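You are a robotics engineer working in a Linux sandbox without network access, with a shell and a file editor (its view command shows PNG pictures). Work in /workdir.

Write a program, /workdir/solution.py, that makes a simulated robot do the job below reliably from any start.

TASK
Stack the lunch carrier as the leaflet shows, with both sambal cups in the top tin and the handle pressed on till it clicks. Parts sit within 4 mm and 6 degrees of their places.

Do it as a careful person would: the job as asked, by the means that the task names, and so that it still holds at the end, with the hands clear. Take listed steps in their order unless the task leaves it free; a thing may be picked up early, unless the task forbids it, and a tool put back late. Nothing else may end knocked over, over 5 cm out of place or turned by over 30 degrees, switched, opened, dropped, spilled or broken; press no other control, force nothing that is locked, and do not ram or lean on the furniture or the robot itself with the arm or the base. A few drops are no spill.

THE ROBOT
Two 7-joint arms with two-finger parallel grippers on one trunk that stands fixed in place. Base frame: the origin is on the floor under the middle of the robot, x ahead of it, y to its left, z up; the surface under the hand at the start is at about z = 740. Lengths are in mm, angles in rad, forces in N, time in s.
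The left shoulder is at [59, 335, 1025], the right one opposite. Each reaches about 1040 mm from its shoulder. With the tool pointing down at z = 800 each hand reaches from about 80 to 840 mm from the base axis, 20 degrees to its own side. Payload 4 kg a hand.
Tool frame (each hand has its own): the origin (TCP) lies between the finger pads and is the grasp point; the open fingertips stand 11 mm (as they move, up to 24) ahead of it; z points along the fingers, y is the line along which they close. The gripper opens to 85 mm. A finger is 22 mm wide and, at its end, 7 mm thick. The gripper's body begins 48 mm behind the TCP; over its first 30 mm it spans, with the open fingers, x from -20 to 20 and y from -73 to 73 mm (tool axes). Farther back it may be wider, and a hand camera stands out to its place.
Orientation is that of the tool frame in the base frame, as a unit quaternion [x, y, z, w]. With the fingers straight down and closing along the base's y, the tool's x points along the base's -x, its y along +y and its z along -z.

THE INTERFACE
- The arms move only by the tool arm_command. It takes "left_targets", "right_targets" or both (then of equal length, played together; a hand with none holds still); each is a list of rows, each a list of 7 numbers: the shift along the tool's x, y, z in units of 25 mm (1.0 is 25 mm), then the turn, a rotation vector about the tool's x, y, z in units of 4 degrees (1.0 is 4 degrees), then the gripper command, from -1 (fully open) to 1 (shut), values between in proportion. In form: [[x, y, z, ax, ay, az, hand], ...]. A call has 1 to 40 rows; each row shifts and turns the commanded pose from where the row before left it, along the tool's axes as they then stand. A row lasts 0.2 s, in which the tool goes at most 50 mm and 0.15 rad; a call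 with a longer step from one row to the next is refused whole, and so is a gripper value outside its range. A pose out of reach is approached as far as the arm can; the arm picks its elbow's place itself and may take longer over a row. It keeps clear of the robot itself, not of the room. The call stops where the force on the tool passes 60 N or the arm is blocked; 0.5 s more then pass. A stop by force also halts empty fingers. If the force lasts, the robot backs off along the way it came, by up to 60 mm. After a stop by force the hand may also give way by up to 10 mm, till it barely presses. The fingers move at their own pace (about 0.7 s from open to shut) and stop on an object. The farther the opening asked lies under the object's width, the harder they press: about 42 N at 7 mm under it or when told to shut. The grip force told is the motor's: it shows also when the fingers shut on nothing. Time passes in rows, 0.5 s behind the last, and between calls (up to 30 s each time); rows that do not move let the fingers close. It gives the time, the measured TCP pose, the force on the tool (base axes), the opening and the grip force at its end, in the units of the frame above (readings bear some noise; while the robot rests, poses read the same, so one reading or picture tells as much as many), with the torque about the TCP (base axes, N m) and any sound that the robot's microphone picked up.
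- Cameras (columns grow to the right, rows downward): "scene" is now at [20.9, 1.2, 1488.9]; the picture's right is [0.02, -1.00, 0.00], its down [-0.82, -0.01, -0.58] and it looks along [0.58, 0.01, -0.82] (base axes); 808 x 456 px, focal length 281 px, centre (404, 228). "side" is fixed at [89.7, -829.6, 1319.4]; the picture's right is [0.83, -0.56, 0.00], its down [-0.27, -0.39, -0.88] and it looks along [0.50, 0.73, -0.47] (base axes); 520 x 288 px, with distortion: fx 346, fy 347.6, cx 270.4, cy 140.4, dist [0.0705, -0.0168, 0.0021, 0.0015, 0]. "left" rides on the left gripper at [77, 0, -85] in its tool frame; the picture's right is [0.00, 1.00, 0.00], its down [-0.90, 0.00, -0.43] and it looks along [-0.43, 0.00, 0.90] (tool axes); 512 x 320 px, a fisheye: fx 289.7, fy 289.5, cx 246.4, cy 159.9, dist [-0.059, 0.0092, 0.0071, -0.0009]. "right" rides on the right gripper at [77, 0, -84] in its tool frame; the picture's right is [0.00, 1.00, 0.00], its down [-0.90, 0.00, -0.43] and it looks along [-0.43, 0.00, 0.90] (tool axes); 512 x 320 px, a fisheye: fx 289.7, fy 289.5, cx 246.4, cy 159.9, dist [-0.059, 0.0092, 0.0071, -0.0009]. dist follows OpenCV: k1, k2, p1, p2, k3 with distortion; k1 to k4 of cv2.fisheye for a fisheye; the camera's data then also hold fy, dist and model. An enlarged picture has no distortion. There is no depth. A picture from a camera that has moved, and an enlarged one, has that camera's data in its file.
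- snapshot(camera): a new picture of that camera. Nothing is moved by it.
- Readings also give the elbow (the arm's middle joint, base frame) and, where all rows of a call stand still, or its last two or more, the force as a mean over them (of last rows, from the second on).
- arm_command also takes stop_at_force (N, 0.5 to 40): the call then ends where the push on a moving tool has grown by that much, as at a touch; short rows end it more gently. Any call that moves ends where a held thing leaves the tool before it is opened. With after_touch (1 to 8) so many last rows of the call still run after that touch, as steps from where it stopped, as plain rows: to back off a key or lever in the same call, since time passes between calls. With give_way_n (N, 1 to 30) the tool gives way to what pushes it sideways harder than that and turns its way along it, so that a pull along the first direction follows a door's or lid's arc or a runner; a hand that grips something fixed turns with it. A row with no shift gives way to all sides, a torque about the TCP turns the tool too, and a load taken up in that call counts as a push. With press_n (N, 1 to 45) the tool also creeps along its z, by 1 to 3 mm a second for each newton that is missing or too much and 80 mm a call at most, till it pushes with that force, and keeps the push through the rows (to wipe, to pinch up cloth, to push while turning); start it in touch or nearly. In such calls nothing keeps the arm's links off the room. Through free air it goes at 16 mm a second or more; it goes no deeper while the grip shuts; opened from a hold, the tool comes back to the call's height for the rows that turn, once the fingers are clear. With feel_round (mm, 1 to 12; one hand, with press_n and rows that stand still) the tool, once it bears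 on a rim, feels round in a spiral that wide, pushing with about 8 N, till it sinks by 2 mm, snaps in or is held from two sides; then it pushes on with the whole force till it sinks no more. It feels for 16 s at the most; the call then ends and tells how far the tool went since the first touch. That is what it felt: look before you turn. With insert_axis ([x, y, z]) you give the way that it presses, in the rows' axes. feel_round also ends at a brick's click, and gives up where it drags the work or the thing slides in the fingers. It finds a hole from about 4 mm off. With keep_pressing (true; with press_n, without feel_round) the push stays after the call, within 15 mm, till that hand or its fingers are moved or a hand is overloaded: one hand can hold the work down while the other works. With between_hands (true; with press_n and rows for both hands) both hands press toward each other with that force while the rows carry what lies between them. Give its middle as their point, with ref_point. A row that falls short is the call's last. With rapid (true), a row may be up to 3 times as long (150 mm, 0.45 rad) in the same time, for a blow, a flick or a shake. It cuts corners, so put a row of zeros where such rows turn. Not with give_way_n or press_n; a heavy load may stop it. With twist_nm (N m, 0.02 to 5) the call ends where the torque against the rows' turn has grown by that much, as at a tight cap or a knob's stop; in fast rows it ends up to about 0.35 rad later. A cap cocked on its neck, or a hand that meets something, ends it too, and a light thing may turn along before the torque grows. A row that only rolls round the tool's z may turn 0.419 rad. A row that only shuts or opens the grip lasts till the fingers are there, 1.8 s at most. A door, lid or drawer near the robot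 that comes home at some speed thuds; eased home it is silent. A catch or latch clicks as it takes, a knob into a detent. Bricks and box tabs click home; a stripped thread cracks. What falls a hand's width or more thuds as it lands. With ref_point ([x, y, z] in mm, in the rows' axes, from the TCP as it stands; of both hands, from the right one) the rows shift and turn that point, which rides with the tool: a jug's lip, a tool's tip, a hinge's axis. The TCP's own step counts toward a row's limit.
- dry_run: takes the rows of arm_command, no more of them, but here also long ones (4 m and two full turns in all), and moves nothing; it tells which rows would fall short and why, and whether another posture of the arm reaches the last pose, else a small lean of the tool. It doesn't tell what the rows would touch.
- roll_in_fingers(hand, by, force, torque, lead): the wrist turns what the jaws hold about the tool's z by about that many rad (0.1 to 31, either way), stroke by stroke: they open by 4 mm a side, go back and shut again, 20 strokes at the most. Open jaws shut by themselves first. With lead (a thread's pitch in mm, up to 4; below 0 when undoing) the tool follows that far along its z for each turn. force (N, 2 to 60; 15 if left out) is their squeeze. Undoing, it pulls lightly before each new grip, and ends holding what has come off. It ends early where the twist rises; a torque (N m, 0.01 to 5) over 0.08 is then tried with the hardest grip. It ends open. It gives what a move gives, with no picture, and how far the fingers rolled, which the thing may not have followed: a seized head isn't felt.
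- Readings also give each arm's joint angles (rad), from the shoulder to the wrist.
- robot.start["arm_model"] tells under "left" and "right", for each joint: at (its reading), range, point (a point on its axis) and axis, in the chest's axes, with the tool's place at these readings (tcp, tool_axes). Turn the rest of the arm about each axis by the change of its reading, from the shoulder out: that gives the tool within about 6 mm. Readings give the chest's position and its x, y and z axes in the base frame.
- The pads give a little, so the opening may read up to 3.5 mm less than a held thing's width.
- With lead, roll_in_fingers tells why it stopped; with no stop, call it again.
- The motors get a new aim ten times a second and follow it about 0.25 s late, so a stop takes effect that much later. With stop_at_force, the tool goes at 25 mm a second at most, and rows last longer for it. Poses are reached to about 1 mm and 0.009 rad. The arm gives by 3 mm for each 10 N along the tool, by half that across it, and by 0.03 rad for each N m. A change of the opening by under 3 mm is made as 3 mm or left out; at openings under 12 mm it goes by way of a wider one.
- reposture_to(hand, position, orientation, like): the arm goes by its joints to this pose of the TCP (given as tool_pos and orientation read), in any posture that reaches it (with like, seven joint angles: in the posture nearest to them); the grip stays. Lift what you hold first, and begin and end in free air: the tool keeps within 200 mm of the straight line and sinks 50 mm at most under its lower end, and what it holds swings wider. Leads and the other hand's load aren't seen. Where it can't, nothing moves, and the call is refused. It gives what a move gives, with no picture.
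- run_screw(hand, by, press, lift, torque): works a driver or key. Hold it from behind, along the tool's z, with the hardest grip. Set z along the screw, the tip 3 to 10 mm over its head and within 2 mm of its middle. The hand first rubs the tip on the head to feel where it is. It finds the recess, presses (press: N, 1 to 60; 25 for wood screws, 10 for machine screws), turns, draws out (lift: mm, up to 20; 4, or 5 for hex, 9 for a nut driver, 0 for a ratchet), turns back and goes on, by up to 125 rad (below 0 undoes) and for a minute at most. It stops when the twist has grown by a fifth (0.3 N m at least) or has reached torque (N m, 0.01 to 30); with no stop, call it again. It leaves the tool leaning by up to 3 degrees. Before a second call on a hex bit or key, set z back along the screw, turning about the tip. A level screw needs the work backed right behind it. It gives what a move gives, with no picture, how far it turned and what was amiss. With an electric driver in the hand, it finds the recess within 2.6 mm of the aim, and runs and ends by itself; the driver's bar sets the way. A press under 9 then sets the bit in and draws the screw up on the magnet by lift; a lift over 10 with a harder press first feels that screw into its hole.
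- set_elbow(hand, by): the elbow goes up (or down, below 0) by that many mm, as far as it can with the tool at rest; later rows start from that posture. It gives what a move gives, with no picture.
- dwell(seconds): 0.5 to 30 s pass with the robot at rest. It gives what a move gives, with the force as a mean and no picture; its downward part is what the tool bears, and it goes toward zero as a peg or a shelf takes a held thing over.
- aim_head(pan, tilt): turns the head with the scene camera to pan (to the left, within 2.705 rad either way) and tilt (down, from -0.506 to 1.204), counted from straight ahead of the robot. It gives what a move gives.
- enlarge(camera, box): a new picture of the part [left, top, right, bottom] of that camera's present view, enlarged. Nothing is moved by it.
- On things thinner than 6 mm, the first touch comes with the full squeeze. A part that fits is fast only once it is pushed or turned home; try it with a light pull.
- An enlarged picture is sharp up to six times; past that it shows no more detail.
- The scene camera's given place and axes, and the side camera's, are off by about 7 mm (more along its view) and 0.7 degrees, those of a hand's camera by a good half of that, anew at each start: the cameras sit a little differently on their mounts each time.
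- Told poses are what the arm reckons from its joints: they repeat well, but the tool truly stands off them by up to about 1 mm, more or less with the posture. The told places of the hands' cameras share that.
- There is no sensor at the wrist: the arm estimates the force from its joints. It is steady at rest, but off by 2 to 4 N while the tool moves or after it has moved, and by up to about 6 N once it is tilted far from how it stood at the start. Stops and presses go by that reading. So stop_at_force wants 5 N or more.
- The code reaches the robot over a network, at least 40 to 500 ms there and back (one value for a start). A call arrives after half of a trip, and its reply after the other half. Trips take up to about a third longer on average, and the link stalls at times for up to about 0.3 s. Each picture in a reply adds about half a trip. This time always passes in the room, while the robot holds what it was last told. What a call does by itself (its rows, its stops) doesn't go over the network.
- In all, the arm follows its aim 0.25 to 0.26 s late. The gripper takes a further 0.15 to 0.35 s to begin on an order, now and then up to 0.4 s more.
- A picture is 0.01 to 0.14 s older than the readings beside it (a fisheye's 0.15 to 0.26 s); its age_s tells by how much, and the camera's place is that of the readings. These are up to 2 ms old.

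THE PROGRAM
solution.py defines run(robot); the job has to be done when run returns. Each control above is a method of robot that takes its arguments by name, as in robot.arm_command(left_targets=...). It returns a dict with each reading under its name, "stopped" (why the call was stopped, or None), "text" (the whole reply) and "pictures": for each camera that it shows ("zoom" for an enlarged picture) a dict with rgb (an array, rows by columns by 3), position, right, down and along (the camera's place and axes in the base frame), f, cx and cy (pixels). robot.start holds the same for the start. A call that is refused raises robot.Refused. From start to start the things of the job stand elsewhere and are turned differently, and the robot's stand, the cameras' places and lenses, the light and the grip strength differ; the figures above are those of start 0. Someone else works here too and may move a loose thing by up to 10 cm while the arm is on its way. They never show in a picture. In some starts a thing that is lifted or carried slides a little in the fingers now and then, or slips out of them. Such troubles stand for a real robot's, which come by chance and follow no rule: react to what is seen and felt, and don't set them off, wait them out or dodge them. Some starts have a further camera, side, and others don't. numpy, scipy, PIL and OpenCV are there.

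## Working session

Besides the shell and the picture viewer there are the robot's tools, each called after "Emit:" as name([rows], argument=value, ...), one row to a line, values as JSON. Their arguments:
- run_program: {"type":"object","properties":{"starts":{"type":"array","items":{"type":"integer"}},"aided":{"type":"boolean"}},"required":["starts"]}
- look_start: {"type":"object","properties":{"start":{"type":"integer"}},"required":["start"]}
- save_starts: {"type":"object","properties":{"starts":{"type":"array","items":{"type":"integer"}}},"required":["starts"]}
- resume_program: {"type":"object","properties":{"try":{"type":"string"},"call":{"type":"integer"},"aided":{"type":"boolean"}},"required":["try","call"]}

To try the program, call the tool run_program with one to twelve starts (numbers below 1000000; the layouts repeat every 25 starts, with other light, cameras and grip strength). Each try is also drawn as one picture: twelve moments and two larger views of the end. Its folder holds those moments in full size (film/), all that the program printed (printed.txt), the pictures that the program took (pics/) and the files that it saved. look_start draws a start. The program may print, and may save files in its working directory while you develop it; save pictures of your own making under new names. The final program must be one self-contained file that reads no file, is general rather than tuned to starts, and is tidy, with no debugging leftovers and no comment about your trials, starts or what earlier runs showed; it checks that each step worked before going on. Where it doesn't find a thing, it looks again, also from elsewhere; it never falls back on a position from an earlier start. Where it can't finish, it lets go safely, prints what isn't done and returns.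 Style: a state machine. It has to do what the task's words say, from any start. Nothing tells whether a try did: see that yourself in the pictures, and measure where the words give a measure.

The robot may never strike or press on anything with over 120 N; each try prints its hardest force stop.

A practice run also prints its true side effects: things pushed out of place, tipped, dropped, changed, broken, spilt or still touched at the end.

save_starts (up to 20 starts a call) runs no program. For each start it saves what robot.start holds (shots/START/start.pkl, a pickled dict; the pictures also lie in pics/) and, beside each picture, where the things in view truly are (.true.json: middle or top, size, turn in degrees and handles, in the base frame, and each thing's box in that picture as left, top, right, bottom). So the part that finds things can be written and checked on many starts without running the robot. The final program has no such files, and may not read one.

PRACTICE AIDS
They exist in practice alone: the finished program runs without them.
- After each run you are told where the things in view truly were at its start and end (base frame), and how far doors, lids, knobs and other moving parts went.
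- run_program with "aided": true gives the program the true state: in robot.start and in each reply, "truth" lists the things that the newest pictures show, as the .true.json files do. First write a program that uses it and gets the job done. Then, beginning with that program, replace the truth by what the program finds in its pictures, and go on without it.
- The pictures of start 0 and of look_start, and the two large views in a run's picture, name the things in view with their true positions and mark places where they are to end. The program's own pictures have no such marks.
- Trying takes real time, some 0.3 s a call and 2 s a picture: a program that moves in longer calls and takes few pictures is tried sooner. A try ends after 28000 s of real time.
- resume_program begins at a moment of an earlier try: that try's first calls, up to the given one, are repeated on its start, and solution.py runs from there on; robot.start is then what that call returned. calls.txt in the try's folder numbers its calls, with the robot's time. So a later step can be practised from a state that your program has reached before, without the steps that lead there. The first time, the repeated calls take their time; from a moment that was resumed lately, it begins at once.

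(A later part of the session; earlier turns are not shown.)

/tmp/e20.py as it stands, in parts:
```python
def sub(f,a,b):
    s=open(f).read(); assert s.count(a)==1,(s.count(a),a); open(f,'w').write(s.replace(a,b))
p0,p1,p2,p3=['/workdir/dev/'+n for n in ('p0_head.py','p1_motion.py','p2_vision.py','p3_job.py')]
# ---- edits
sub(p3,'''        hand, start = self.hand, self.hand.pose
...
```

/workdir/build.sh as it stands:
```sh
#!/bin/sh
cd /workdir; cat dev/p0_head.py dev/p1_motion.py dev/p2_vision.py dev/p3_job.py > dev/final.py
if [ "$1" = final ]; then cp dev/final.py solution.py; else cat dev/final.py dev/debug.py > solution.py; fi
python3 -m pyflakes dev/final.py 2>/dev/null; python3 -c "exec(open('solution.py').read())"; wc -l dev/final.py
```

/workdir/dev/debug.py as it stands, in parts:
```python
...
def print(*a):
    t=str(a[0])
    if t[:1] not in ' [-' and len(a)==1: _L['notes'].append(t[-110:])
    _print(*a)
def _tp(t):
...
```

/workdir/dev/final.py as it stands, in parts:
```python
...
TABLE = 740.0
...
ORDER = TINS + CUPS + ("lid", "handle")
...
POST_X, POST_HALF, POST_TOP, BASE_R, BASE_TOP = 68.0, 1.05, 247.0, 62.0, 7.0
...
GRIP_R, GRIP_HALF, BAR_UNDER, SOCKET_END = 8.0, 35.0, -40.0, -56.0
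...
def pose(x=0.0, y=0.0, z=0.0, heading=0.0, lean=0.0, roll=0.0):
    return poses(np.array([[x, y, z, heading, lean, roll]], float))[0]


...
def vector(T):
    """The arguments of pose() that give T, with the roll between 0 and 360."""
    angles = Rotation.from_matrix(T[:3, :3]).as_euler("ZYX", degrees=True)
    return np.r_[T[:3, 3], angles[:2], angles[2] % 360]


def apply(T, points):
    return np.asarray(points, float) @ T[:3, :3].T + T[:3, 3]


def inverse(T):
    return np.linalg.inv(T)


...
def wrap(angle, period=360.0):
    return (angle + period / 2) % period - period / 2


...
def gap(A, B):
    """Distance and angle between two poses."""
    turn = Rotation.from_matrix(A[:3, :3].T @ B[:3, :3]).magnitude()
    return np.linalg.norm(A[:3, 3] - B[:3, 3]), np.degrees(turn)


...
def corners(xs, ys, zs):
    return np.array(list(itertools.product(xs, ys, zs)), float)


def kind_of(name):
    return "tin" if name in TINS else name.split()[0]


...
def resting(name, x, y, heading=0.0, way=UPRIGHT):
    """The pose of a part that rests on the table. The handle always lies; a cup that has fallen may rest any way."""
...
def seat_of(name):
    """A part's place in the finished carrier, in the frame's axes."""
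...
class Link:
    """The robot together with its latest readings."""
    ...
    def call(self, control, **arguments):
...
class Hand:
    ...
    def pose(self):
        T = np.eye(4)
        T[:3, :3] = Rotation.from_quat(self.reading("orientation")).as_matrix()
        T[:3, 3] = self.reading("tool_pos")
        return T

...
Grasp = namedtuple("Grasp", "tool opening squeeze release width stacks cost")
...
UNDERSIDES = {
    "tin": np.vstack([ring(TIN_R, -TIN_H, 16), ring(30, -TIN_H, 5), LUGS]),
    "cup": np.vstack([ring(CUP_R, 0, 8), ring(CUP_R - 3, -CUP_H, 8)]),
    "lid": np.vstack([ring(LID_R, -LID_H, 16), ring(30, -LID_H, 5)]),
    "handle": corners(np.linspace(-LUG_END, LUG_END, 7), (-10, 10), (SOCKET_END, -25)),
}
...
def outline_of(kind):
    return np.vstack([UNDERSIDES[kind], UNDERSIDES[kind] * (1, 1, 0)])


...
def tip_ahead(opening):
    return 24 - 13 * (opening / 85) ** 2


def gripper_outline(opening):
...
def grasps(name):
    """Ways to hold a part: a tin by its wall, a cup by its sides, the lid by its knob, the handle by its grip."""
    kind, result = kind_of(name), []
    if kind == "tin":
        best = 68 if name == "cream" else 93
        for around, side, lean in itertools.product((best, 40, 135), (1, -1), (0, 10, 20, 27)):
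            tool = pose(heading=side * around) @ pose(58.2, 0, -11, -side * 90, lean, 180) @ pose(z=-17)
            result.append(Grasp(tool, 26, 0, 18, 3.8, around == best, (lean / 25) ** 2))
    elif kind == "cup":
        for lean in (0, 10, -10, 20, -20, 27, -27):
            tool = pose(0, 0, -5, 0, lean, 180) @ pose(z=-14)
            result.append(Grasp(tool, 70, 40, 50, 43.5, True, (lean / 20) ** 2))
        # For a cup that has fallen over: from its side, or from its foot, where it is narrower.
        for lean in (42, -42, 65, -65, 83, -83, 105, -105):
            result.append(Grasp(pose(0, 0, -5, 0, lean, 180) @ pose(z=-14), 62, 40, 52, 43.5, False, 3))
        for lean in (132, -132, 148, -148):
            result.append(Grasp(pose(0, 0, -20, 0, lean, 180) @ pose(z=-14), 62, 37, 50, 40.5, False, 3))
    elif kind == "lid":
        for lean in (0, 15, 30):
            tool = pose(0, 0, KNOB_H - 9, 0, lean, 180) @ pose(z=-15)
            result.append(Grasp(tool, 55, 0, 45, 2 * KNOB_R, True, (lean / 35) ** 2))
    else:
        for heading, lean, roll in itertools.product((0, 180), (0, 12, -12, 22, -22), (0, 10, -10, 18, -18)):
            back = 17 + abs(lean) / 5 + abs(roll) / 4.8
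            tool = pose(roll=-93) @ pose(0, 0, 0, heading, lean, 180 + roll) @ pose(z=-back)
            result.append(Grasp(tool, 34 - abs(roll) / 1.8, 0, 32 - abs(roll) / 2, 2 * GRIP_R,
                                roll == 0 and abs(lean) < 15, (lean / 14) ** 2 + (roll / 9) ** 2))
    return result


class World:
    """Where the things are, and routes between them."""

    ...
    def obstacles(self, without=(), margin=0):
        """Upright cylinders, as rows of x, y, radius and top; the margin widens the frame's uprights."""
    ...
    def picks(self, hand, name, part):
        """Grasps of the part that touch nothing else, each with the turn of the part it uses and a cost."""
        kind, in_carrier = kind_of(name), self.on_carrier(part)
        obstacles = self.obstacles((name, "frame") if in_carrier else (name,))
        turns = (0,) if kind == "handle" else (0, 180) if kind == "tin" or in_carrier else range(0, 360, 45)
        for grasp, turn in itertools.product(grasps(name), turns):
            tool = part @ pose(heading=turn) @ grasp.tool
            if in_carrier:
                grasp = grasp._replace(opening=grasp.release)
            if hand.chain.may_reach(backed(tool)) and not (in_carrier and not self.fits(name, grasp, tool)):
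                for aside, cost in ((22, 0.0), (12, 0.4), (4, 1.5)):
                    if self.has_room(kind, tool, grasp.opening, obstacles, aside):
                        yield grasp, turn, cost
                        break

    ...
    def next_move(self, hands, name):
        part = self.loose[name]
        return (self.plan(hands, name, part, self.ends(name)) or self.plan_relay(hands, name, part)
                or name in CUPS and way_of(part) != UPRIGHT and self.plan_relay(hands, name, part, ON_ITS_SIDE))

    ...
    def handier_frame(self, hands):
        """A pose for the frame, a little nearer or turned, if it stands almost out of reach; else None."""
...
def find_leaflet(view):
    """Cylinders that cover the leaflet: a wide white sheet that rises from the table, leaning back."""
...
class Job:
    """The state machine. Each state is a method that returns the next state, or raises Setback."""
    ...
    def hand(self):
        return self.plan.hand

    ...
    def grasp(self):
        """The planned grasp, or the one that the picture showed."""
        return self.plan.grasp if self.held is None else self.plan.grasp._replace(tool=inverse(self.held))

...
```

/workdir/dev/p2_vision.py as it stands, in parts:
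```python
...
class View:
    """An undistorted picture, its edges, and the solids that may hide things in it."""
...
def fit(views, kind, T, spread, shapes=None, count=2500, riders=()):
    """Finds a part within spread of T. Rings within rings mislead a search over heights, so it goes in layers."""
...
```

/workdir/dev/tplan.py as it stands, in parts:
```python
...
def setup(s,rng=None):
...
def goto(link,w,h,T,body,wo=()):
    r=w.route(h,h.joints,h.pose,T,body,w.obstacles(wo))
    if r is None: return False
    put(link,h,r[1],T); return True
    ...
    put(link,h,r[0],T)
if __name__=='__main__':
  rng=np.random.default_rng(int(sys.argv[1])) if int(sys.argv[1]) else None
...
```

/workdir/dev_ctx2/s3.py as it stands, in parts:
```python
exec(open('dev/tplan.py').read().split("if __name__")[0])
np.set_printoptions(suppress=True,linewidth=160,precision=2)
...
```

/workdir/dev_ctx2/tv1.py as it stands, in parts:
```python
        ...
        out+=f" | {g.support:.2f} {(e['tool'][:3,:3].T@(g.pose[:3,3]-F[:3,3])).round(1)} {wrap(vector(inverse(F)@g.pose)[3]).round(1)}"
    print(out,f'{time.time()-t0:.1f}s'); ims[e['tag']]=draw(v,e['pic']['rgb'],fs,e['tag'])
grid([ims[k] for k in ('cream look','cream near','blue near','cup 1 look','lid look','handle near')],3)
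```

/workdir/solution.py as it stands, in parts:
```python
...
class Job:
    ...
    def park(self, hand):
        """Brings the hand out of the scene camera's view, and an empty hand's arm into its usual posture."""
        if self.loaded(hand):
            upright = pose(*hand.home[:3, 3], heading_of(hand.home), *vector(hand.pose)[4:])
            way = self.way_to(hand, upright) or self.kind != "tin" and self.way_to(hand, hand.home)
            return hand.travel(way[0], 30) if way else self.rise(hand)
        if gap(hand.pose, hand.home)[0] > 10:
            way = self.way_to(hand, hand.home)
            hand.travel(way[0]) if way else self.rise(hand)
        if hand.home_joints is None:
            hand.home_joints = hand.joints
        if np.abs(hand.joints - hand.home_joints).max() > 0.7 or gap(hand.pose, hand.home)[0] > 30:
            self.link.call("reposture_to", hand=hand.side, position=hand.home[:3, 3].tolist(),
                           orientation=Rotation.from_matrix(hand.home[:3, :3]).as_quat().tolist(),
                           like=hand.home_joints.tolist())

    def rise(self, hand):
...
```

View /workdir/view/a.png

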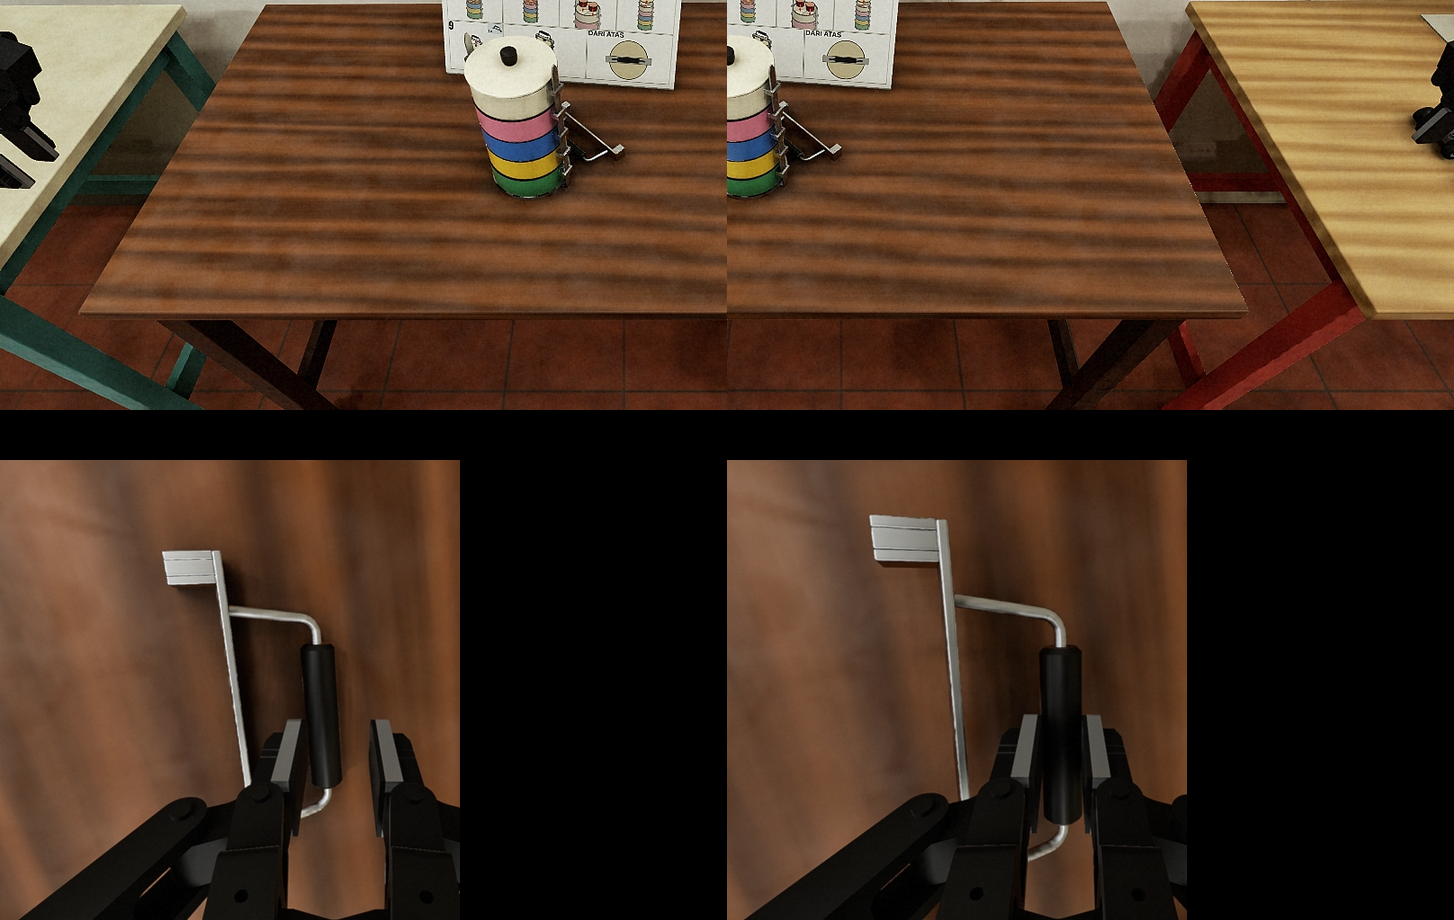

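```bash
cd /workdir; cat > dev/t40.py <<'E'
# coverage of picks for a part that lies near the carrier
import sys
src=open('dev/tplan.py').read().split("if __name__")[0]; exec(src)
name,seed,N=sys.argv[1],int(sys.argv[2]),int(sys.argv[3])
rng=np.random.default_rng(seed); res=[]
cache={}
for i in range(N):
    s=int(rng.integers(25))
    if s not in cache:
        link,hands,w=setup(s)
        for h in hands: goto(link,w,h,h.home,gripper_outline(85)); h.home_joints=h.joints
        for n in ORDER[:ORDER.index(name)]:
            w.stacked[n]=seat_of(n); del w.loose[n]
            if n=='green':
                f=w.handier_frame(hands)
                if f is not None: w.frame=f
        cache[s]=link,hands,w
    link,hands,w=cache[s]
    while True:
        a,r,hd=rng.uniform(0,360),rng.uniform(60,190),rng.uniform(0,360)
        T=resting(name,*(w.frame@pose(heading=a)@pose(r))[:2,3],hd)
        pts=apply(T,np.vstack([outline_of(kind_of(name)),UNDERSIDES[kind_of(name)]*(1,1,.5)])) if name!='handle' else apply(T,np.vstack([corners(np.linspace(-73,73,9),(0,),(-56,-38)),corners(np.linspace(-45,45,7),(0,),(8,-15))]))
        ob=w.obstacles((name,)); ob[:,2]-=np.where(ob[:,2]==12,6,0)
        room=(np.linalg.norm(pts[:,None,:2]-ob[:,:2],axis=-1)-ob[:,2]).min()
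        near=np.linalg.norm(pts[:,:2]-w.frame[:2,3],axis=1).min()-62
        if room>0 and near<70: break
    w.loose[name]=T; t0=time.time(); p=w.next_move(hands,name)
    npick=sum(1 for h in hands for _ in w.picks(h,name,T))
    rel=T[:2,3]-w.frame[:2,3]; face=wrap(np.degrees(np.arctan2(T[1,2],T[0,2]))-np.degrees(np.arctan2(-rel[1],-rel[0])))
    res.append(bool(p))
    if not p or len(sys.argv)>4: print(f"{i} s{s} frame {w.frame[:2,3].round()} rel {rel.round()} r {r:.0f} grip-facing {face:.0f} picks {npick}", 'FAIL' if not p else f"{p.hand.side} relay={p.relay} w{p.grasp.width} {p.cost:.1f}", f'{time.time()-t0:.1f}s',flush=True)
print(name,sum(res),'of',len(res))
E
(timeout 560 python3 dev/t40.py handle 1 100 > /tmp/h1.txt 2>&1 & timeout 560 sh -c 'python3 dev/t40.py "cup 2" 1 60; python3 dev/t40.py lid 1 40; python3 dev/t40.py cream 1 40' > /tmp/h2.txt 2>&1; wait); cat /tmp/h1.txt /tmp/h2.txt
```

```text
0 s11 frame [620. -22.] rel [115.  -3.] r 115 grip-facing 30 picks 1 FAIL 0.8s
9 s2 frame [595. 136.] rel [ 81. -44.] r 92 grip-facing 35 picks 0 FAIL 0.8s
18 s2 frame [595. 136.] rel [94. 28.] r 98 grip-facing -10 picks 2 FAIL 1.5s
24 s8 frame [605.  53.] rel [66. 57.] r 87 grip-facing 15 picks 0 FAIL 0.6s
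25 s9 frame [470. -73.] rel [29. 95.] r 99 grip-facing 17 picks 0 FAIL 1.2s
27 s6 frame [695.  20.] rel [-76.   8.] r 77 grip-facing -4 picks 0 FAIL 1.0s
66 s10 frame [669. -54.] rel [108. 116.] r 158 grip-facing 107 picks 8 FAIL 5.3s
74 s22 frame [595.  72.] rel [117.  10.] r 118 grip-facing -66 picks 3 FAIL 1.9s
75 s14 frame [699. -90.] rel [ 32. -82.] r 88 grip-facing -22 picks 0 FAIL 0.6s
81 s6 frame [695.  20.] rel [-12. -76.] r 77 grip-facing 3 picks 0 FAIL 0.8s
handle 90 of 100
0 s11 frame [620. -22.] rel [115.  -3.] r 115 grip-facing -178 picks 0 FAIL 1.1s
10 s24 frame [647. -52.] rel [83. 18.] r 85 grip-facing 168 picks 0 FAIL 1.2s
15 s16 frame [659.  96.] rel [150.   5.] r 150 grip-facing 178 picks 0 FAIL 0.8s
16 s14 frame [699. -90.] rel [94.  0.] r 94 grip-facing 180 picks 0 FAIL 0.8s
31 s9 frame [470. -73.] rel [-60. -63.] r 87 grip-facing -46 picks 0 FAIL 3.0s
42 s19 frame [682. 124.] rel [102.  64.] r 120 grip-facing 148 picks 0 FAIL 1.0s
51 s16 frame [659.  96.] rel [ 11. -95.] r 95 grip-facing -97 picks 2 FAIL 2.0s
52 s8 frame [605.  53.] rel [ 89. -38.] r 97 grip-facing -157 picks 0 FAIL 1.2s
57 s19 frame [682. 124.] rel [107.  94.] r 142 grip-facing 139 picks 0 FAIL 0.9s
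58 s11 frame [620. -22.] rel [ 80. -69.] r 106 grip-facing -139 picks 5 FAIL 2.5s
cup 2 50 of 60
lid 40 of 40
cream 40 of 40
```

```bash
cd /workdir && cat > /tmp/e44.py <<'E'
exec(open('/tmp/e20.py').read().split('# ---- edits')[0])
sub(p1,'''                                roll == 0 and abs(lean) < 15, (lean / 14) ** 2 + (roll / 9) ** 2))
''','''                                roll == 0 and abs(lean) < 15, (lean / 14) ** 2 + (roll / 9) ** 2))
        # For a handle whose grip lies against the carrier: by one of its sockets, leaning away.
        for end, heading, lean in itertools.product((-POST_X, POST_X), (0, 180), (0, 15, 30, 45)):
            tool = pose(end, 0, SOCKET_END + 3, 0, 0, -93) @ pose(0, 0, 0, -90, lean, 180) @ pose(heading=heading)
            result.append(Grasp(tool @ pose(z=-17 - lean / 6), 30, 0, 26, 11, False, 7 + lean / 30))
''')
E
python3 /tmp/e44.py && python3 - <<'E'
import os; os.chdir('/workdir')
exec(open('dev/tv.py').read())
H=resting('handle',0,0,0)
print('grip dir',H[:3,2].round(2))
for g in grasps('handle')[-8:]:
    T=H@g.tool; pts=apply(T,gripper_outline(g.opening)); tip=apply(T,corners((-11,11),(0,),(tip_ahead(11),)))
    print('tcp',T[:3,3].round(1),'z',T[:3,2].round(2),'y',T[:3,1].round(2),'x',T[:3,0].round(2),'lowest',round(pts[:,2].min()-TABLE,1),'tip corners in part',apply(inverse(H),tip).round(1).tolist())
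E
```

```text
grip dir [ 0.   -1.   -0.05]
tcp [ 68.   52.9 767.8] z [-0.  0. -1.] y [-1. -0.  0.] x [ 0. -1.  0.] lowest 5.4 tip corners in part [[68.0, -7.3, -63.6], [68.0, -6.2, -41.7]]
tcp [ 68.   47.9 769.6] z [-0.    0.26 -0.97] y [-1. -0.  0.] x [ 0.   -0.97 -0.26] lowest 5.1 tip corners in part [[68.0, -1.9, -64.6], [68.0, -6.5, -43.1]]
tcp [ 68.   41.9 769.8] z [-0.    0.5  -0.87] y [-1. -0.  0.] x [ 0.   -0.87 -0.5 ] lowest 4.9 tip corners in part [[68.0, 3.4, -63.6], [68.0, -6.6, -44.0]]
tcp [ 68.   35.6 768.1] z [-0.    0.71 -0.71] y [-1. -0.  0.] x [ 0.   -0.71 -0.71] lowest 4.5 tip corners in part [[68.0, 7.9, -60.7], [68.0, -6.8, -44.3]]
tcp [ 68.   52.9 767.8] z [-0.  0. -1.] y [ 1.  0. -0.] x [-0.  1. -0.] lowest 5.4 tip corners in part [[68.0, -6.2, -41.7], [68.0, -7.3, -63.6]]
tcp [ 68.   47.9 769.6] z [-0.    0.26 -0.97] y [ 1.  0. -0.] x [-0.    0.97  0.26] lowest 5.1 tip corners in part [[68.0, -6.5, -43.1], [68.0, -1.9, -64.6]]
tcp [ 68.   41.9 769.8] z [-0.    0.5  -0.87] y [ 1.  0. -0.] x [-0.    0.87  0.5 ] lowest 4.9 tip corners in part [[68.0, -6.6, -44.0], [68.0, 3.4, -63.6]]
tcp [ 68.   35.6 768.1] z [-0.    0.71 -0.71] y [ 1.  0. -0.] x [-0.    0.71  0.71] lowest 4.5 tip corners in part [[68.0, -6.8, -44.3], [68.0, 7.9, -60.7]]
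```

```bash
cd /workdir && sed -i 's/pose(end, 0, SOCKET_END + 3, 0, 0, -93) @ pose(0, 0, 0, -90, lean, 180)/pose(end, 0, SOCKET_END + 1, 0, 0, -93) @ pose(0, 0, 0, 90, lean, 180)/' dev/p1_motion.py && python3 - <<'E'
import os; os.chdir('/workdir')
exec(open('dev/tv.py').read())
H=resting('handle',0,0,0)
for g in grasps('handle')[-4:]:
    T=H@g.tool; pts=apply(T,gripper_outline(g.opening)); tip=apply(T,corners((-11,11),(0,),(tip_ahead(11),)))
    print('tcp',T[:3,3].round(1),'z',T[:3,2].round(2),'y',T[:3,1].round(2),'x',T[:3,0].round(2),'lowest',round(pts[:,2].min()-TABLE,1),'tip corners in part',apply(inverse(H),tip).round(1).tolist())
E
(timeout 560 python3 dev/t40.py handle 1 100 > /tmp/h1.txt 2>&1 & timeout 560 python3 dev/t40.py handle 2 100 > /tmp/h2.txt 2>&1; wait); cat /tmp/h1.txt /tmp/h2.txt
```

```text
tcp [ 68.   54.9 767.9] z [ 0.  0. -1.] y [-1.  0. -0.] x [-0. -1.  0.] lowest 5.5 tip corners in part [[68.0, -7.3, -65.6], [68.0, -6.2, -43.7]]
tcp [ 68.   60.  769.7] z [ 0.   -0.26 -0.97] y [-1.  0. -0.] x [-0.   -0.97  0.26] lowest 5.2 tip corners in part [[68.0, -7.5, -64.1], [68.0, -0.7, -43.2]]
tcp [ 68.   65.9 769.9] z [ 0.   -0.5  -0.87] y [-1. -0. -0.] x [-0.   -0.87  0.5 ] lowest 5.0 tip corners in part [[68.0, -7.5, -63.3], [68.0, 4.5, -44.8]]
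tcp [ 68.   72.2 768.2] z [ 0.   -0.71 -0.71] y [-1.  0. -0.] x [-0.   -0.71  0.71] lowest 4.6 tip corners in part [[68.0, -7.7, -62.9], [68.0, 8.7, -48.2]]
0 s11 frame [620. -22.] rel [115.  -3.] r 115 grip-facing 30 picks 1 FAIL 0.9s
9 s2 frame [595. 136.] rel [ 81. -44.] r 92 grip-facing 35 picks 0 FAIL 0.8s
18 s2 frame [595. 136.] rel [94. 28.] r 98 grip-facing -10 picks 2 FAIL 1.4s
74 s22 frame [595.  72.] rel [117.  10.] r 118 grip-facing -66 picks 4 FAIL 2.1s
handle 96 of 100
28 s16 frame [659.  96.] rel [74. 59.] r 95 grip-facing -45 picks 0 FAIL 0.6s
97 s3 frame [640.  56.] rel [135.  -7.] r 135 grip-facing -170 picks 0 FAIL 0.7s
handle 98 of 100
```

```bash
cd /workdir && cp dev/p1_motion.py /tmp/p1_keep.py && mkdir -p /tmp/alt && sed "s#exec(src)#exec(src.replace(\"open('dev/p1_motion.py').read()\",\"open('dev/p1_motion.py').read().replace('else range(0, 360, 45)','else range(0, 360, 15)')\"))#" dev/t40.py > dev/t41.py && (timeout 560 python3 dev/t41.py "cup 2" 1 60 > /tmp/h1.txt 2>&1 & timeout 560 python3 dev/t40.py "cup 2" 1 60 > /tmp/h2.txt 2>&1; wait); cat /tmp/h1.txt /tmp/h2.txt
```

```text
0 s11 frame [620. -22.] rel [115.  -3.] r 115 grip-facing -178 picks 0 FAIL 3.2s
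10 s24 frame [647. -52.] rel [83. 18.] r 85 grip-facing 168 picks 0 FAIL 3.2s
15 s16 frame [659.  96.] rel [150.   5.] r 150 grip-facing 178 picks 0 FAIL 2.3s
16 s14 frame [699. -90.] rel [94.  0.] r 94 grip-facing 180 picks 0 FAIL 2.1s
42 s19 frame [682. 124.] rel [102.  64.] r 120 grip-facing 148 picks 0 FAIL 2.7s
52 s8 frame [605.  53.] rel [ 89. -38.] r 97 grip-facing -157 picks 0 FAIL 4.0s
cup 2 54 of 60
0 s11 frame [620. -22.] rel [115.  -3.] r 115 grip-facing -178 picks 0 FAIL 1.1s
10 s24 frame [647. -52.] rel [83. 18.] r 85 grip-facing 168 picks 0 FAIL 1.0s
15 s16 frame [659.  96.] rel [150.   5.] r 150 grip-facing 178 picks 0 FAIL 0.8s
16 s14 frame [699. -90.] rel [94.  0.] r 94 grip-facing 180 picks 0 FAIL 0.7s
31 s9 frame [470. -73.] rel [-60. -63.] r 87 grip-facing -46 picks 0 FAIL 2.6s
42 s19 frame [682. 124.] rel [102.  64.] r 120 grip-facing 148 picks 0 FAIL 1.0s
51 s16 frame [659.  96.] rel [ 11. -95.] r 95 grip-facing -97 picks 2 FAIL 2.0s
52 s8 frame [605.  53.] rel [ 89. -38.] r 97 grip-facing -157 picks 0 FAIL 1.2s
57 s19 frame [682. 124.] rel [107.  94.] r 142 grip-facing 139 picks 0 FAIL 0.9s
58 s11 frame [620. -22.] rel [ 80. -69.] r 106 grip-facing -139 picks 5 FAIL 2.5s
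cup 2 50 of 60
```

```bash
cd /workdir && python3 - <<'E'
import json,glob,numpy as np
for f in sorted(glob.glob('runs/030_start1019/pics/*.json'))[:16]:
    d=json.load(open(f)); print(f.split('/')[-1], {k:(np.round(v,1).tolist() if k=='position' else '') for k,v in d.items() if k=='position'})
print(d.keys())
E
head -36 runs/030_start1019/calls.txt | tr '\n' ';'
```

```text
000_left.json {'position': [390.4, 276.5, 1181.1]}
000_right.json {'position': [358.8, -145.8, 1141.9]}
000_scene.json {'position': [21.7, 20.2, 1493.1]}
000_side.json {'position': [46.3, 1232.7, 1459.2]}
005_scene.json {'position': [24.6, 0.1, 1493.5]}
006_zoom.json {'position': [24.6, 0.1, 1493.5]}
007_zoom.json {'position': [24.6, 0.1, 1493.5]}
010_zoom.json {'position': [470.2, 153.3, 1009.2]}
013_zoom.json {'position': [513.3, 180.7, 1121.4]}
016_zoom.json {'position': [479.2, 229.9, 1010.4]}
020_zoom.json {'position': [437.8, -27.6, 1009.5]}
023_zoom.json {'position': [479.0, -14.2, 1120.9]}
026_zoom.json {'position': [468.0, -78.8, 1010.7]}
030_zoom.json {'position': [715.5, 70.5, 1145.1]}
034_zoom.json {'position': [24.6, 0.1, 1493.5]}
035_zoom.json {'position': [24.6, 0.1, 1493.5]}
dict_keys(['position', 'right', 'down', 'along', 'f', 'cx', 'cy', 'age_s'])
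1 1.5 s aim_head;2 6.0 s arm_command;3 10.4 s arm_command;4 11.0 s snapshot;5 11.8 s enlarge;6 12.7 s enlarge;7 25.8 s arm_command;8 26.3 s enlarge;9 32.2 s arm_command;10 32.9 s enlarge;11 39.0 s arm_command;12 39.5 s enlarge;13 46.6 s arm_command;14 51.0 s arm_command;15 51.5 s enlarge;16 57.2 s arm_command;17 57.8 s enlarge;18 63.9 s arm_command;19 64.3 s enlarge;20 71.0 s arm_command;21 75.8 s arm_command;22 76.3 s enlarge;23 81.9 s arm_command;24 82.5 s enlarge;25 83.4 s enlarge;26 95.6 s arm_command;27 96.1 s enlarge;28 100.9 s arm_command;29 101.5 s enlarge;30 102.3 s enlarge;31 115.5 s arm_command;32 116.1 s enlarge;33 119.1 s arm_command;34 119.7 s enlarge;35 121.5 s arm_command;36 124.5 s arm_command;
```

```bash
cd /workdir && cat > /tmp/e45.py <<'E'
exec(open('/tmp/e20.py').read().split('# ---- edits')[0])
sub(p1,'''        turns = (0,) if kind == "handle" else (0, 180) if kind == "tin" or in_carrier else range(0, 360, 45)
''','''        step = 15 if kind == "cup" and gap(part, self.frame)[0] < 155 else 45
        turns = (0,) if kind == "handle" else (0, 180) if kind == "tin" or in_carrier else range(0, 360, step)
''')
E
python3 /tmp/e45.py && cat > dev/t42.py <<'E'
# hand corrections of an unaided run, from its calibration pictures
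exec(open('dev/tv.py').read())
def corr(d,nums,tin):
    sights=[]
    for n in nums:
        p=json.load(open(f'{d}/pics/{n:03d}_zoom.json')); p['rgb']=cv2.imread(f'{d}/pics/{n:03d}_zoom.png')[...,::-1].copy()
        v=View(p); f=fit([v],'tin',tin,(20,20,21,10,1,1),count=4000); f=fit([v],'tin',f.pose,(2,2,4,2,3,3)); print(n,round(f.support,2))
        sights.append((v.told,inverse(v.camera)@f.pose))
    def residuals(x):
        true=inverse(tin@pose(x[6],x[7],0,x[8]))
        offs=[wrap(vector(true@told@pose(*x[:6])@seen)) for told,seen in sights]
        return np.r_[(np.array(offs)/(0.4,0.4,0.7,0.4,0.6,0.6)).ravel(),x[:6]/(3,3,6,0.35,0.35,0.35)]
    s=least_squares(residuals,np.zeros(9)); print(s.x.round(2).tolist(),np.abs(s.fun).max().round(1))
corr('runs/030_start1019',(10,13,16),resting('pink',707,315,161))
corr('runs/030_start1019',(20,23,26),resting('blue',440,-46,-10))
E
python3 dev/t42.py
```

```text
10 0.6
13 0.0
16 0.0
[-1.49, 2.25, 1.04, 0.07, 0.23, 0.08, 1.72, 1.47, 0.1] 4.2
20 1.0
23 0.97
26 1.0
[-4.67, 3.57, 5.8, -0.03, -0.18, 0.09, -0.39, -1.07, -0.22] 1.7
```

```bash
cd /workdir && sed -i "s/resting('pink',707,315,161)/resting('cream',470,193,46)/" dev/t42.py && python3 dev/t42.py
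```

```text
10 0.99
13 1.0
16 0.99
[1.8, 2.31, -3.74, -0.15, -0.26, 0.31, -0.0, 1.51, -0.06] 2.9
20 1.0
23 0.97
26 1.0
[-4.67, 3.57, 5.8, -0.03, -0.18, 0.09, -0.39, -1.07, -0.22] 1.7
```

```bash
cd /workdir && python3 - <<'E'
exec(open('dev/tv.py').read())
d='runs/030_start1019'; L=set()
for n in (34,35):
    p=json.load(open(f'{d}/pics/{n:03d}_zoom.json')); p['rgb']=cv2.imread(f'{d}/pics/{n:03d}_zoom.png')[...,::-1].copy()
    L|=find_leaflet(View(p))
L=[tuple(round(float(x),1) for x in c) for c in L]; print(len(L), sorted(L)[:3])
open('dev/x6.py','w').write('''

# ---- EXPERIMENT: resume with the handle beside the carrier (aided)
def _begin(self):
    self.link.call("aim_head", pan=0, tilt=0.9)
    tr=self.link.call("snapshot",camera="scene")["truth"]
    C={'left':[1.8, 2.31, -3.74, -0.15, -0.26, 0.31],'right':[-4.67, 3.57, 5.8, -0.03, -0.18, 0.09]}
    for h in self.hands: h.correction,h.calibrated=pose(*C[h.side]),True
    w=self.world
    w.frame=self.anchor=[_tp(t)[1] for t in tr if 'frame' in t['name']][0]; self.frame_measured=True
    for n in ORDER[:-1]: w.stacked[n]=seat_of(n)
    w.known_table=[np.array(p,float) for p in [(663,-132),(543,521),(440,-46),(707,315),(470,193),(561,-383),(732,-400),(484,-203),(839,506)]]
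    w.leaflet=set(%r)
    self.swept=True; self.handled=self.name
    return self.survey
Job.begin=_begin
_li=Link.__init__
def _li2(self,robot):
    _li(self,robot)
    self.state['pictures']={s:robot.snapshot(camera=s)['pictures'][s] for s in('left','right')}
Link.__init__=_li2
''' % L)
E
./build.sh && awk 'length>120{print FILENAME": "FNR}' dev/final.py; cat dev/x6.py >> solution.py
```

```text
48 [(887.0, -55.0, 30.0, 788.4), (887.0, -20.0, 30.0, 788.4), (887.0, 15.0, 30.0, 788.4)]
1881 dev/final.py
```

Emit:
resume_program(try="030_start1019", call=297, aided=true)

```text
start 1019: the program ran to its end; ended at 1003 s after 66 calls; force stops 0; side effects: none; picture: runs/031_start1019/film.png
truly, at the start (base frame, mm): lunch carrier frame middle [710.0, 104.0, 863.0], turned -117.0 degrees; green lunch tin middle [663.0, -132.0, 763.0], turned 146.0 degrees; yellow lunch tin middle [543.0, 521.0, 763.0], turned -144.0 degrees; blue lunch tin middle [440.0, -46.0, 763.0], turned -10.0 degrees; pink lunch tin middle [707.0, 315.0, 763.0], turned 161.0 degrees; cream lunch tin middle [470.0, 193.0, 763.0], turned 46.0 degrees; sambal cup middle [561.0, -383.0, 753.0], turned 55.0 degrees; sambal cup middle [732.0, -400.0, 753.0], turned 99.0 degrees; lunch carrier lid middle [484.0, -203.0, 756.0], turned -172.0 degrees; lunch carrier handle middle [839.0, 506.0, 749.0], turned 87.0 degrees
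truly, at the end (base frame, mm): lunch carrier frame middle [630.0, 150.0, 863.0], turned -118.0 degrees; green lunch tin middle [630.0, 151.0, 767.0], turned -118.0 degrees; yellow lunch tin middle [631.0, 150.0, 809.0], turned -118.0 degrees; blue lunch tin middle [630.0, 150.0, 851.0], turned 62.0 degrees; pink lunch tin middle [630.0, 150.0, 893.0], turned -118.0 degrees; cream lunch tin middle [631.0, 150.0, 935.0], turned 62.0 degrees; sambal cup middle [618.0, 125.0, 932.0], turned 80.0 degrees; sambal cup middle [645.0, 176.0, 932.0], turned 115.0 degrees; lunch carrier lid middle [630.0, 151.0, 968.0], turned -139.0 degrees; lunch carrier handle middle [630.0, 150.0, 1003.0], turned 62.0 degrees
0.1 -0.2] err [-0.3 -0.8  0.9] 0.0
      off [ 0.2  0.3  9.2 -0.2 -0.1 -0.1] F [-2.6  3.1  2.2] w 16.0
[962s #51] handle seat
      off [-0.2 -0.   2.7  0.3 -0.1 -0.3] F [-0.8  3.3  4.4] w 16.0
[966s #52] handle press
      heard snap
      off [-0.  -0.7  1.5  0.3  0.  -0. ] F [-1.7  3.7  1.5] w 16.0
[990s #60] handle release
[995s #62] handle inspect
      fit#63 handle s3 sup 0.88 d [ 0.  -0.2  0.8  0.   0.1  1. ] err [ 0.3 -0.7  0.8] 0.2
[995s #63] None finish
The lunch carrier is stacked and its handle has clicked.
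----------------------------------------------------------------------------------------------------------------------------------------------------------------------------------------------------------------------------------------------------------------------------------------------------------------------------------------------------------------------------------------------------------------------------------------------------------------------------------------------------------------------------------------------------------------------------------------------------------------------------------------------------------------------------------------------------------------------------------------------------------------------------------------------------------------------------------------------------------------------------------------------------------------------------------------------------------------------------------------------------------------------------------------------------------------------------------------------------------------------------------------------------------------------------------------------------------------------------------------------------------------------------------------------------------------------------------------------------------------------------------------------------------------------------------------------------------------------------------------------------------------------------------------------------------------------------------------------------------------------------------------------------------------------------------------------------------------------------------------------------------------------------------------------------------------------------------------------------------------------------------------------------------------------------------------------------------------------------
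t 1002 calls 64
The lunch carrier is stacked and its handle has clicked.
```

```bash
cd /workdir && d=$(ls -d runs/* | tail -1); echo $d; cat $d/printed.txt | cut -c1-140 | head -90
```

```text
runs/031_start1019
[834s #2] handle survey
      seen 2 of 2 missing set()
[834s #5] handle measure
      fit#7 lid s5 sup 0.15 d [ 0.1 -2.  -1.2  0.   0.   0. ] err [22.4 -1.4 -1.2] 0.0
      fit#7 lid s20 sup 0.98 d [  9.4 -24.6  -0.1   0.    0.    0. ] err [-1.8  0.9 -0.1] 0.0
      fit#7 frame s1.2 sup 0.89 d [ 0.8  1.  -0.7 -0.1  0.   0. ] err [-1.3  0.8 -0.2] -0.1
      scene [0. 0. 0. 0. 0. 0.]
[847s #7] handle choose
      plan right relay 8.6 lean 87.0 end [ 470.    0.  748. -180.]
[852s #8] handle look
      fit#10 handle s14.0 sup 0.91 d [12.  -0.2 22.   0.   0.4  0. ] err [-0.5 -0.4 -1.1] 0.0
      fit#12 handle s4.0 sup 0.88 d [-0.  -0.8  0.5  0.   0.   0. ] err [-0.8  0.  -0.6] 0.0
[864s #12] handle take
      fit#17 handle s2.0 sup 0.97 d [ 0.5 -1.2  0.4 -0.2 -0.3 -0.2] err [-0.8  0.7 -0.8] -0.3
[874s #17] handle carry
[878s #18] handle set_down
      fit#19 handle s2.0 sup 0.96 d [-1.2 -0.6 -1.1  0.1 -0.3  0.5] err [-0.8  0.8 -1.8] -0.1
[890s #24] handle survey
      seen 2 of 2 missing set()
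[897s #27] handle measure
      fit#29 lid s5 sup 0.13 d [ 4.7 -6.3 -2.2  0.   0.   0. ] err [15.9 -2.4 -2.2] 0.0
      fit#29 lid s20 sup 0.93 d [ 10.8 -22.1  -0.5   0.    0.    0. ] err [-0.9 -0.3 -0.5] 0.0
      fit#29 frame s1.2 sup 0.89 d [ 0.1 -0.  -0.7  0.3  0.   0. ] err [-0.4 -0.5 -0.2] 0.2
      scene [0. 0. 0. 0. 0. 0.]
[908s #29] handle choose
      plan left  1.9 lean -1.0 end [ 629.6  149.5 1027.    62.2]
[915s #30] handle look
      fit#32 handle s14.0 sup 0.95 d [16.1 -0.3 10.5  0.   0.1  0. ] err [-0.2  0.6 -0.7] -0.2
      fit#34 handle s4.0 sup 0.92 d [-0.2 -0.2  0.2  0.  -0.   0. ] err [ 0.1  0.7 -0. ] -0.2
[924s #34] handle take
      fit#39 handle s2.0 sup 0.75 d [-0.2 -0.3  1.7  0.  -0.3  0.5] err [ 0.5  1.5 -1.1] -0.5
      fit#39 handle s4.0 sup 0.75 d [-0.2 -0.3  1.6 -0.  -0.3  0.5] err [ 0.5  1.4 -1.1] -0.5
      fit#39 handle s10.0 sup 0.75 d [-0.2 -0.4  1.6 -0.  -0.3  0.5] err [ 0.5  1.4 -1.1] -0.5
      fit#39 handle s18.0 sup 0.76 d [-0.2 -0.3  1.6  0.  -0.4  0.5] err [ 0.5  1.4 -1.1] -0.5
[934s #39] handle carry
[948s #41] handle align
      fit#43 handle s2.0 sup 0.91 d [-0.3  0.9 -0.3  0.4 -0.  -0.8] err [-0.4 -0.2  1. ] 0.5
      fit#43 lid s4 sup 0.88 d [-0.2  0.3  2.1  0.   0.   0. ] err [-0.5 -0.2  2.1] 0.0
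      fit#43 frame s4 sup 0.89 d [-0.2  0.9  0.8  0.   0.   0. ] err [ 0.5 -0.7  1.3] 0.2
      off [-0.5 -0.2 29.5  0.2  0.2  0.2] F [-1.4  2.3  1.1] w 16.0
[954s #46] handle thread
      fit#51 handle s2.0 sup 0.88 d [-0.1 -0.5 -0.3 -0.   0.1 -0.2] err [-0.3 -0.8  0.9] 0.0
      off [ 0.2  0.3  9.2 -0.2 -0.1 -0.1] F [-2.6  3.1  2.2] w 16.0
[962s #51] handle seat
      off [-0.2 -0.   2.7  0.3 -0.1 -0.3] F [-0.8  3.3  4.4] w 16.0
[966s #52] handle press
      heard snap
      off [-0.  -0.7  1.5  0.3  0.  -0. ] F [-1.7  3.7  1.5] w 16.0
[990s #60] handle release
[995s #62] handle inspect
      fit#63 handle s3 sup 0.88 d [ 0.  -0.2  0.8  0.   0.1  1. ] err [ 0.3 -0.7  0.8] 0.2
[995s #63] None finish
The lunch carrier is stacked and its handle has clicked.
--------------------------------------------------------------------------------------------------------------------------------------------
t 1002 calls 64
The lunch carrier is stacked and its handle has clicked.
```

```bash
cd /workdir && cat > /tmp/e46.py <<'E'
exec(open('/tmp/e20.py').read().split('# ---- edits')[0])
sub(p3,'''            self.link.call("reposture_to", hand=hand.side, position=hand.home[:3, 3].tolist(),
                           orientation=Rotation.from_matrix(hand.home[:3, :3]).as_quat().tolist(),
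                           like=hand.home_joints.tolist())
''','''            # If this is refused, nothing moves, and the next moves are planned from the posture that the arm has.
            with suppress(Setback):
                self.link.call("reposture_to", hand=hand.side, position=hand.home[:3, 3].tolist(),
                               orientation=Rotation.from_matrix(hand.home[:3, :3]).as_quat().tolist(),
                               like=hand.home_joints.tolist())
''')
E
python3 /tmp/e46.py && ./build.sh final && awk 'length>120{print FILENAME": "FNR}' solution.py; diff bak/final_c7.py solution.py; mkdir -p bak/c8; cp dev/p[0-3]*.py bak/c8/; cp solution.py bak/final_c8.py; md5sum solution.py; timeout 500 python3 dev/tplan.py 0 "range(25)" 2>&1 | cut -c1-170
```

```text
1883 dev/final.py
416a417,420
>         # For a handle whose grip lies against the carrier: by one of its sockets, leaning away.
>         for end, heading, lean in itertools.product((-POST_X, POST_X), (0, 180), (0, 15, 30, 45)):
>             tool = pose(end, 0, SOCKET_END + 1, 0, 0, -93) @ pose(0, 0, 0, 90, lean, 180) @ pose(heading=heading)
>             result.append(Grasp(tool @ pose(z=-17 - lean / 6), 30, 0, 26, 11, False, 7 + lean / 30))
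573c577,578
<         turns = (0,) if kind == "handle" else (0, 180) if kind == "tin" or in_carrier else range(0, 360, 45)
---
>         step = 15 if kind == "cup" and gap(part, self.frame)[0] < 155 else 45
>         turns = (0,) if kind == "handle" else (0, 180) if kind == "tin" or in_carrier else range(0, 360, step)
1273,1275c1278,1282
<             self.link.call("reposture_to", hand=hand.side, position=hand.home[:3, 3].tolist(),
<                            orientation=Rotation.from_matrix(hand.home[:3, :3]).as_quat().tolist(),
<                            like=hand.home_joints.tolist())
---
>             # If this is refused, nothing moves, and the next moves are planned from the posture that the arm has.
>             with suppress(Setback):
>                 self.link.call("reposture_to", hand=hand.side, position=hand.home[:3, 3].tolist(),
>                                orientation=Rotation.from_matrix(hand.home[:3, :3]).as_quat().tolist(),
>                                like=hand.home_joints.tolist())
5efa88cd7176ef8b9e5b15bb10d2aa62  solution.py
0: gr=l0.3 ye=l0.1 bl=l0.0 pi=l0.1 cr=l0.0 cu=r1.4 cu=r1.8 li=r1.0 ha>l2.1 ha=r0.4 2s
1: gr=r1.1 [[-35.   0.   0.]] ye=l0.8 bl=r0.4 pi=l4.4 cr=r0.6 cu>r5.0 cu=r1.2 cu=r1.6 li=r0.4 ha=l1.4! 3s
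2: gr=l0.1 ye=l0.1 bl=l0.1 pi=l0.1 cr=l0.2 cu=l2.8 cu>r0.1 cu=l0.2 li=l0.4 ha=l1.4 3s
3: gr=l1.5 ye=l0.3 bl=l0.6 pi=l0.3 cr=l0.4 cu=r1.4 cu=l0.5 li=r0.8 ha=l0.3 2s
4: gr=r0.4 ye=l0.1 bl=l0.4 pi=l0.3 cr=l0.1 cu=r0.4 cu=r0.3 li=r0.3 ha>l3.1 ha=l1.0 2s
5: gr=r0.5 ye=l0.6 bl=r0.6 pi=l0.6 cr=l0.3 cu=r0.7 cu=r1.3 li=l0.5 ha=l0.9 2s
6: gr=r2.0 ye=l1.1 bl=l0.9 pi=l0.9 cr=l1.3 cu=r3.0 cu>r0.1 cu=l1.1 li=r1.2 ha=l0.4 3s
7: gr=l0.7 ye=l0.0 bl=l0.1 pi=l0.1 cr=l0.1 cu>r0.2 cu=l0.4 cu=r2.7 li=r0.9 ha=l0.8! 2s
8: gr=r1.4 ye=l0.1 bl=l0.1 pi=l0.1 cr=l0.1 cu=r0.4 cu=r1.2 li=r0.6 ha=l3.0! 2s
9: gr=r0.0 ye=l0.0 bl=r0.3 pi=l0.0 cr=l0.0 cu=r0.0 cu=r0.1 li=r0.1 ha>l2.0 ha=r0.3 2s
10: gr=r2.2 [[-35.   0. -18.]] ye=l1.6 bl=r0.6 pi>l0.2 pi=r0.6 cr=r0.8 cu=r1.6 cu=r0.9 li=r0.6 ha=l0.1 2s
11: gr=r0.3 ye=l0.6 bl=r0.4 pi=l0.6 cr=r0.5 cu=r0.6 cu=r0.8 li=r0.4 ha>l4.1 ha=r0.3 2s
12: gr=r0.1 ye=l0.1 bl=r0.1 pi=l0.1 cr=l0.1 cu=r0.4 cu>r1.3 cu=l0.1 li=r0.3 ha=l2.5! 2s
13: gr=r0.2 ye=l1.3 bl=r0.4 pi=l1.3 cr=r0.2 cu=r1.0 cu=r0.6 li=r0.3 ha=l2.2! 2s
14: gr=r1.0 ye=r1.2 bl=r1.1 pi=l1.9 cr=r0.7 cu=r2.6 cu=r0.6 li=r0.9 ha=l1.4 2s
15: gr=r1.0 ye=l0.7 bl=r1.1 pi=l0.7 cr=l0.8 cu=r1.2 cu>r2.0 cu=r0.6 li=r0.8 ha>l2.9 ha=l0.8 3s
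16: gr=r2.5 [[-28.  20.   0.]] ye=l0.3 bl=l0.4 pi=l0.3 cr=l0.4 cu>r1.2 cu=l1.8 cu=r2.6 li=r1.1 ha=l2.2 3s
17: gr=r2.0 ye=r1.9 bl=r0.3 pi=r1.7 cr=r0.3 cu=r0.5 cu=r0.5 li=r0.3 ha=l3.2 2s
18: gr=r0.1 ye=l0.1 bl=r0.3 pi=l0.1 cr=l0.1 cu=r0.8 cu=r0.8 li>r3.5 li=l0.2 ha=l0.6 12s
19: gr=r2.9 [[-28.  20.   0.]] ye=l0.6 bl=l0.6 pi=l0.9 cr=l0.5 cu>r0.1 cu=l2.3 cu>r0.4 cu=l2.5 li=l0.4 ha>l6.1 ha=l0.2! 4s
20: gr=r0.1 ye=l0.1 bl=r0.3 pi=l0.0 cr=l0.2 cu=r3.0 cu=r0.1 li=r0.5 ha=l1.8 2s
21: gr=r0.0 ye=l0.1 bl=r0.0 pi=l0.1 cr=l0.1 cu=r0.0 cu=r0.0 li=r0.3 ha=l0.6 2s
22: gr=r0.5 ye=l0.3 bl=l0.3 pi=l1.9 cr=l0.2 cu=l0.3 cu=r1.3 li=r0.7 ha>l2.8 ha=r0.2 2s
23: gr=l0.2 ye=l0.1 bl=l0.1 pi=l0.1 cr=l0.1 cu=r0.3 cu=r0.6 li=r0.5 ha=l0.7 2s
24: gr=r1.5 [[-28. -20.   0.]] ye=l1.0 bl=r0.4 pi=l1.8 cr=r0.5 cu=r1.4 cu=r0.8 li=r0.5 ha=l1.0 2s
```

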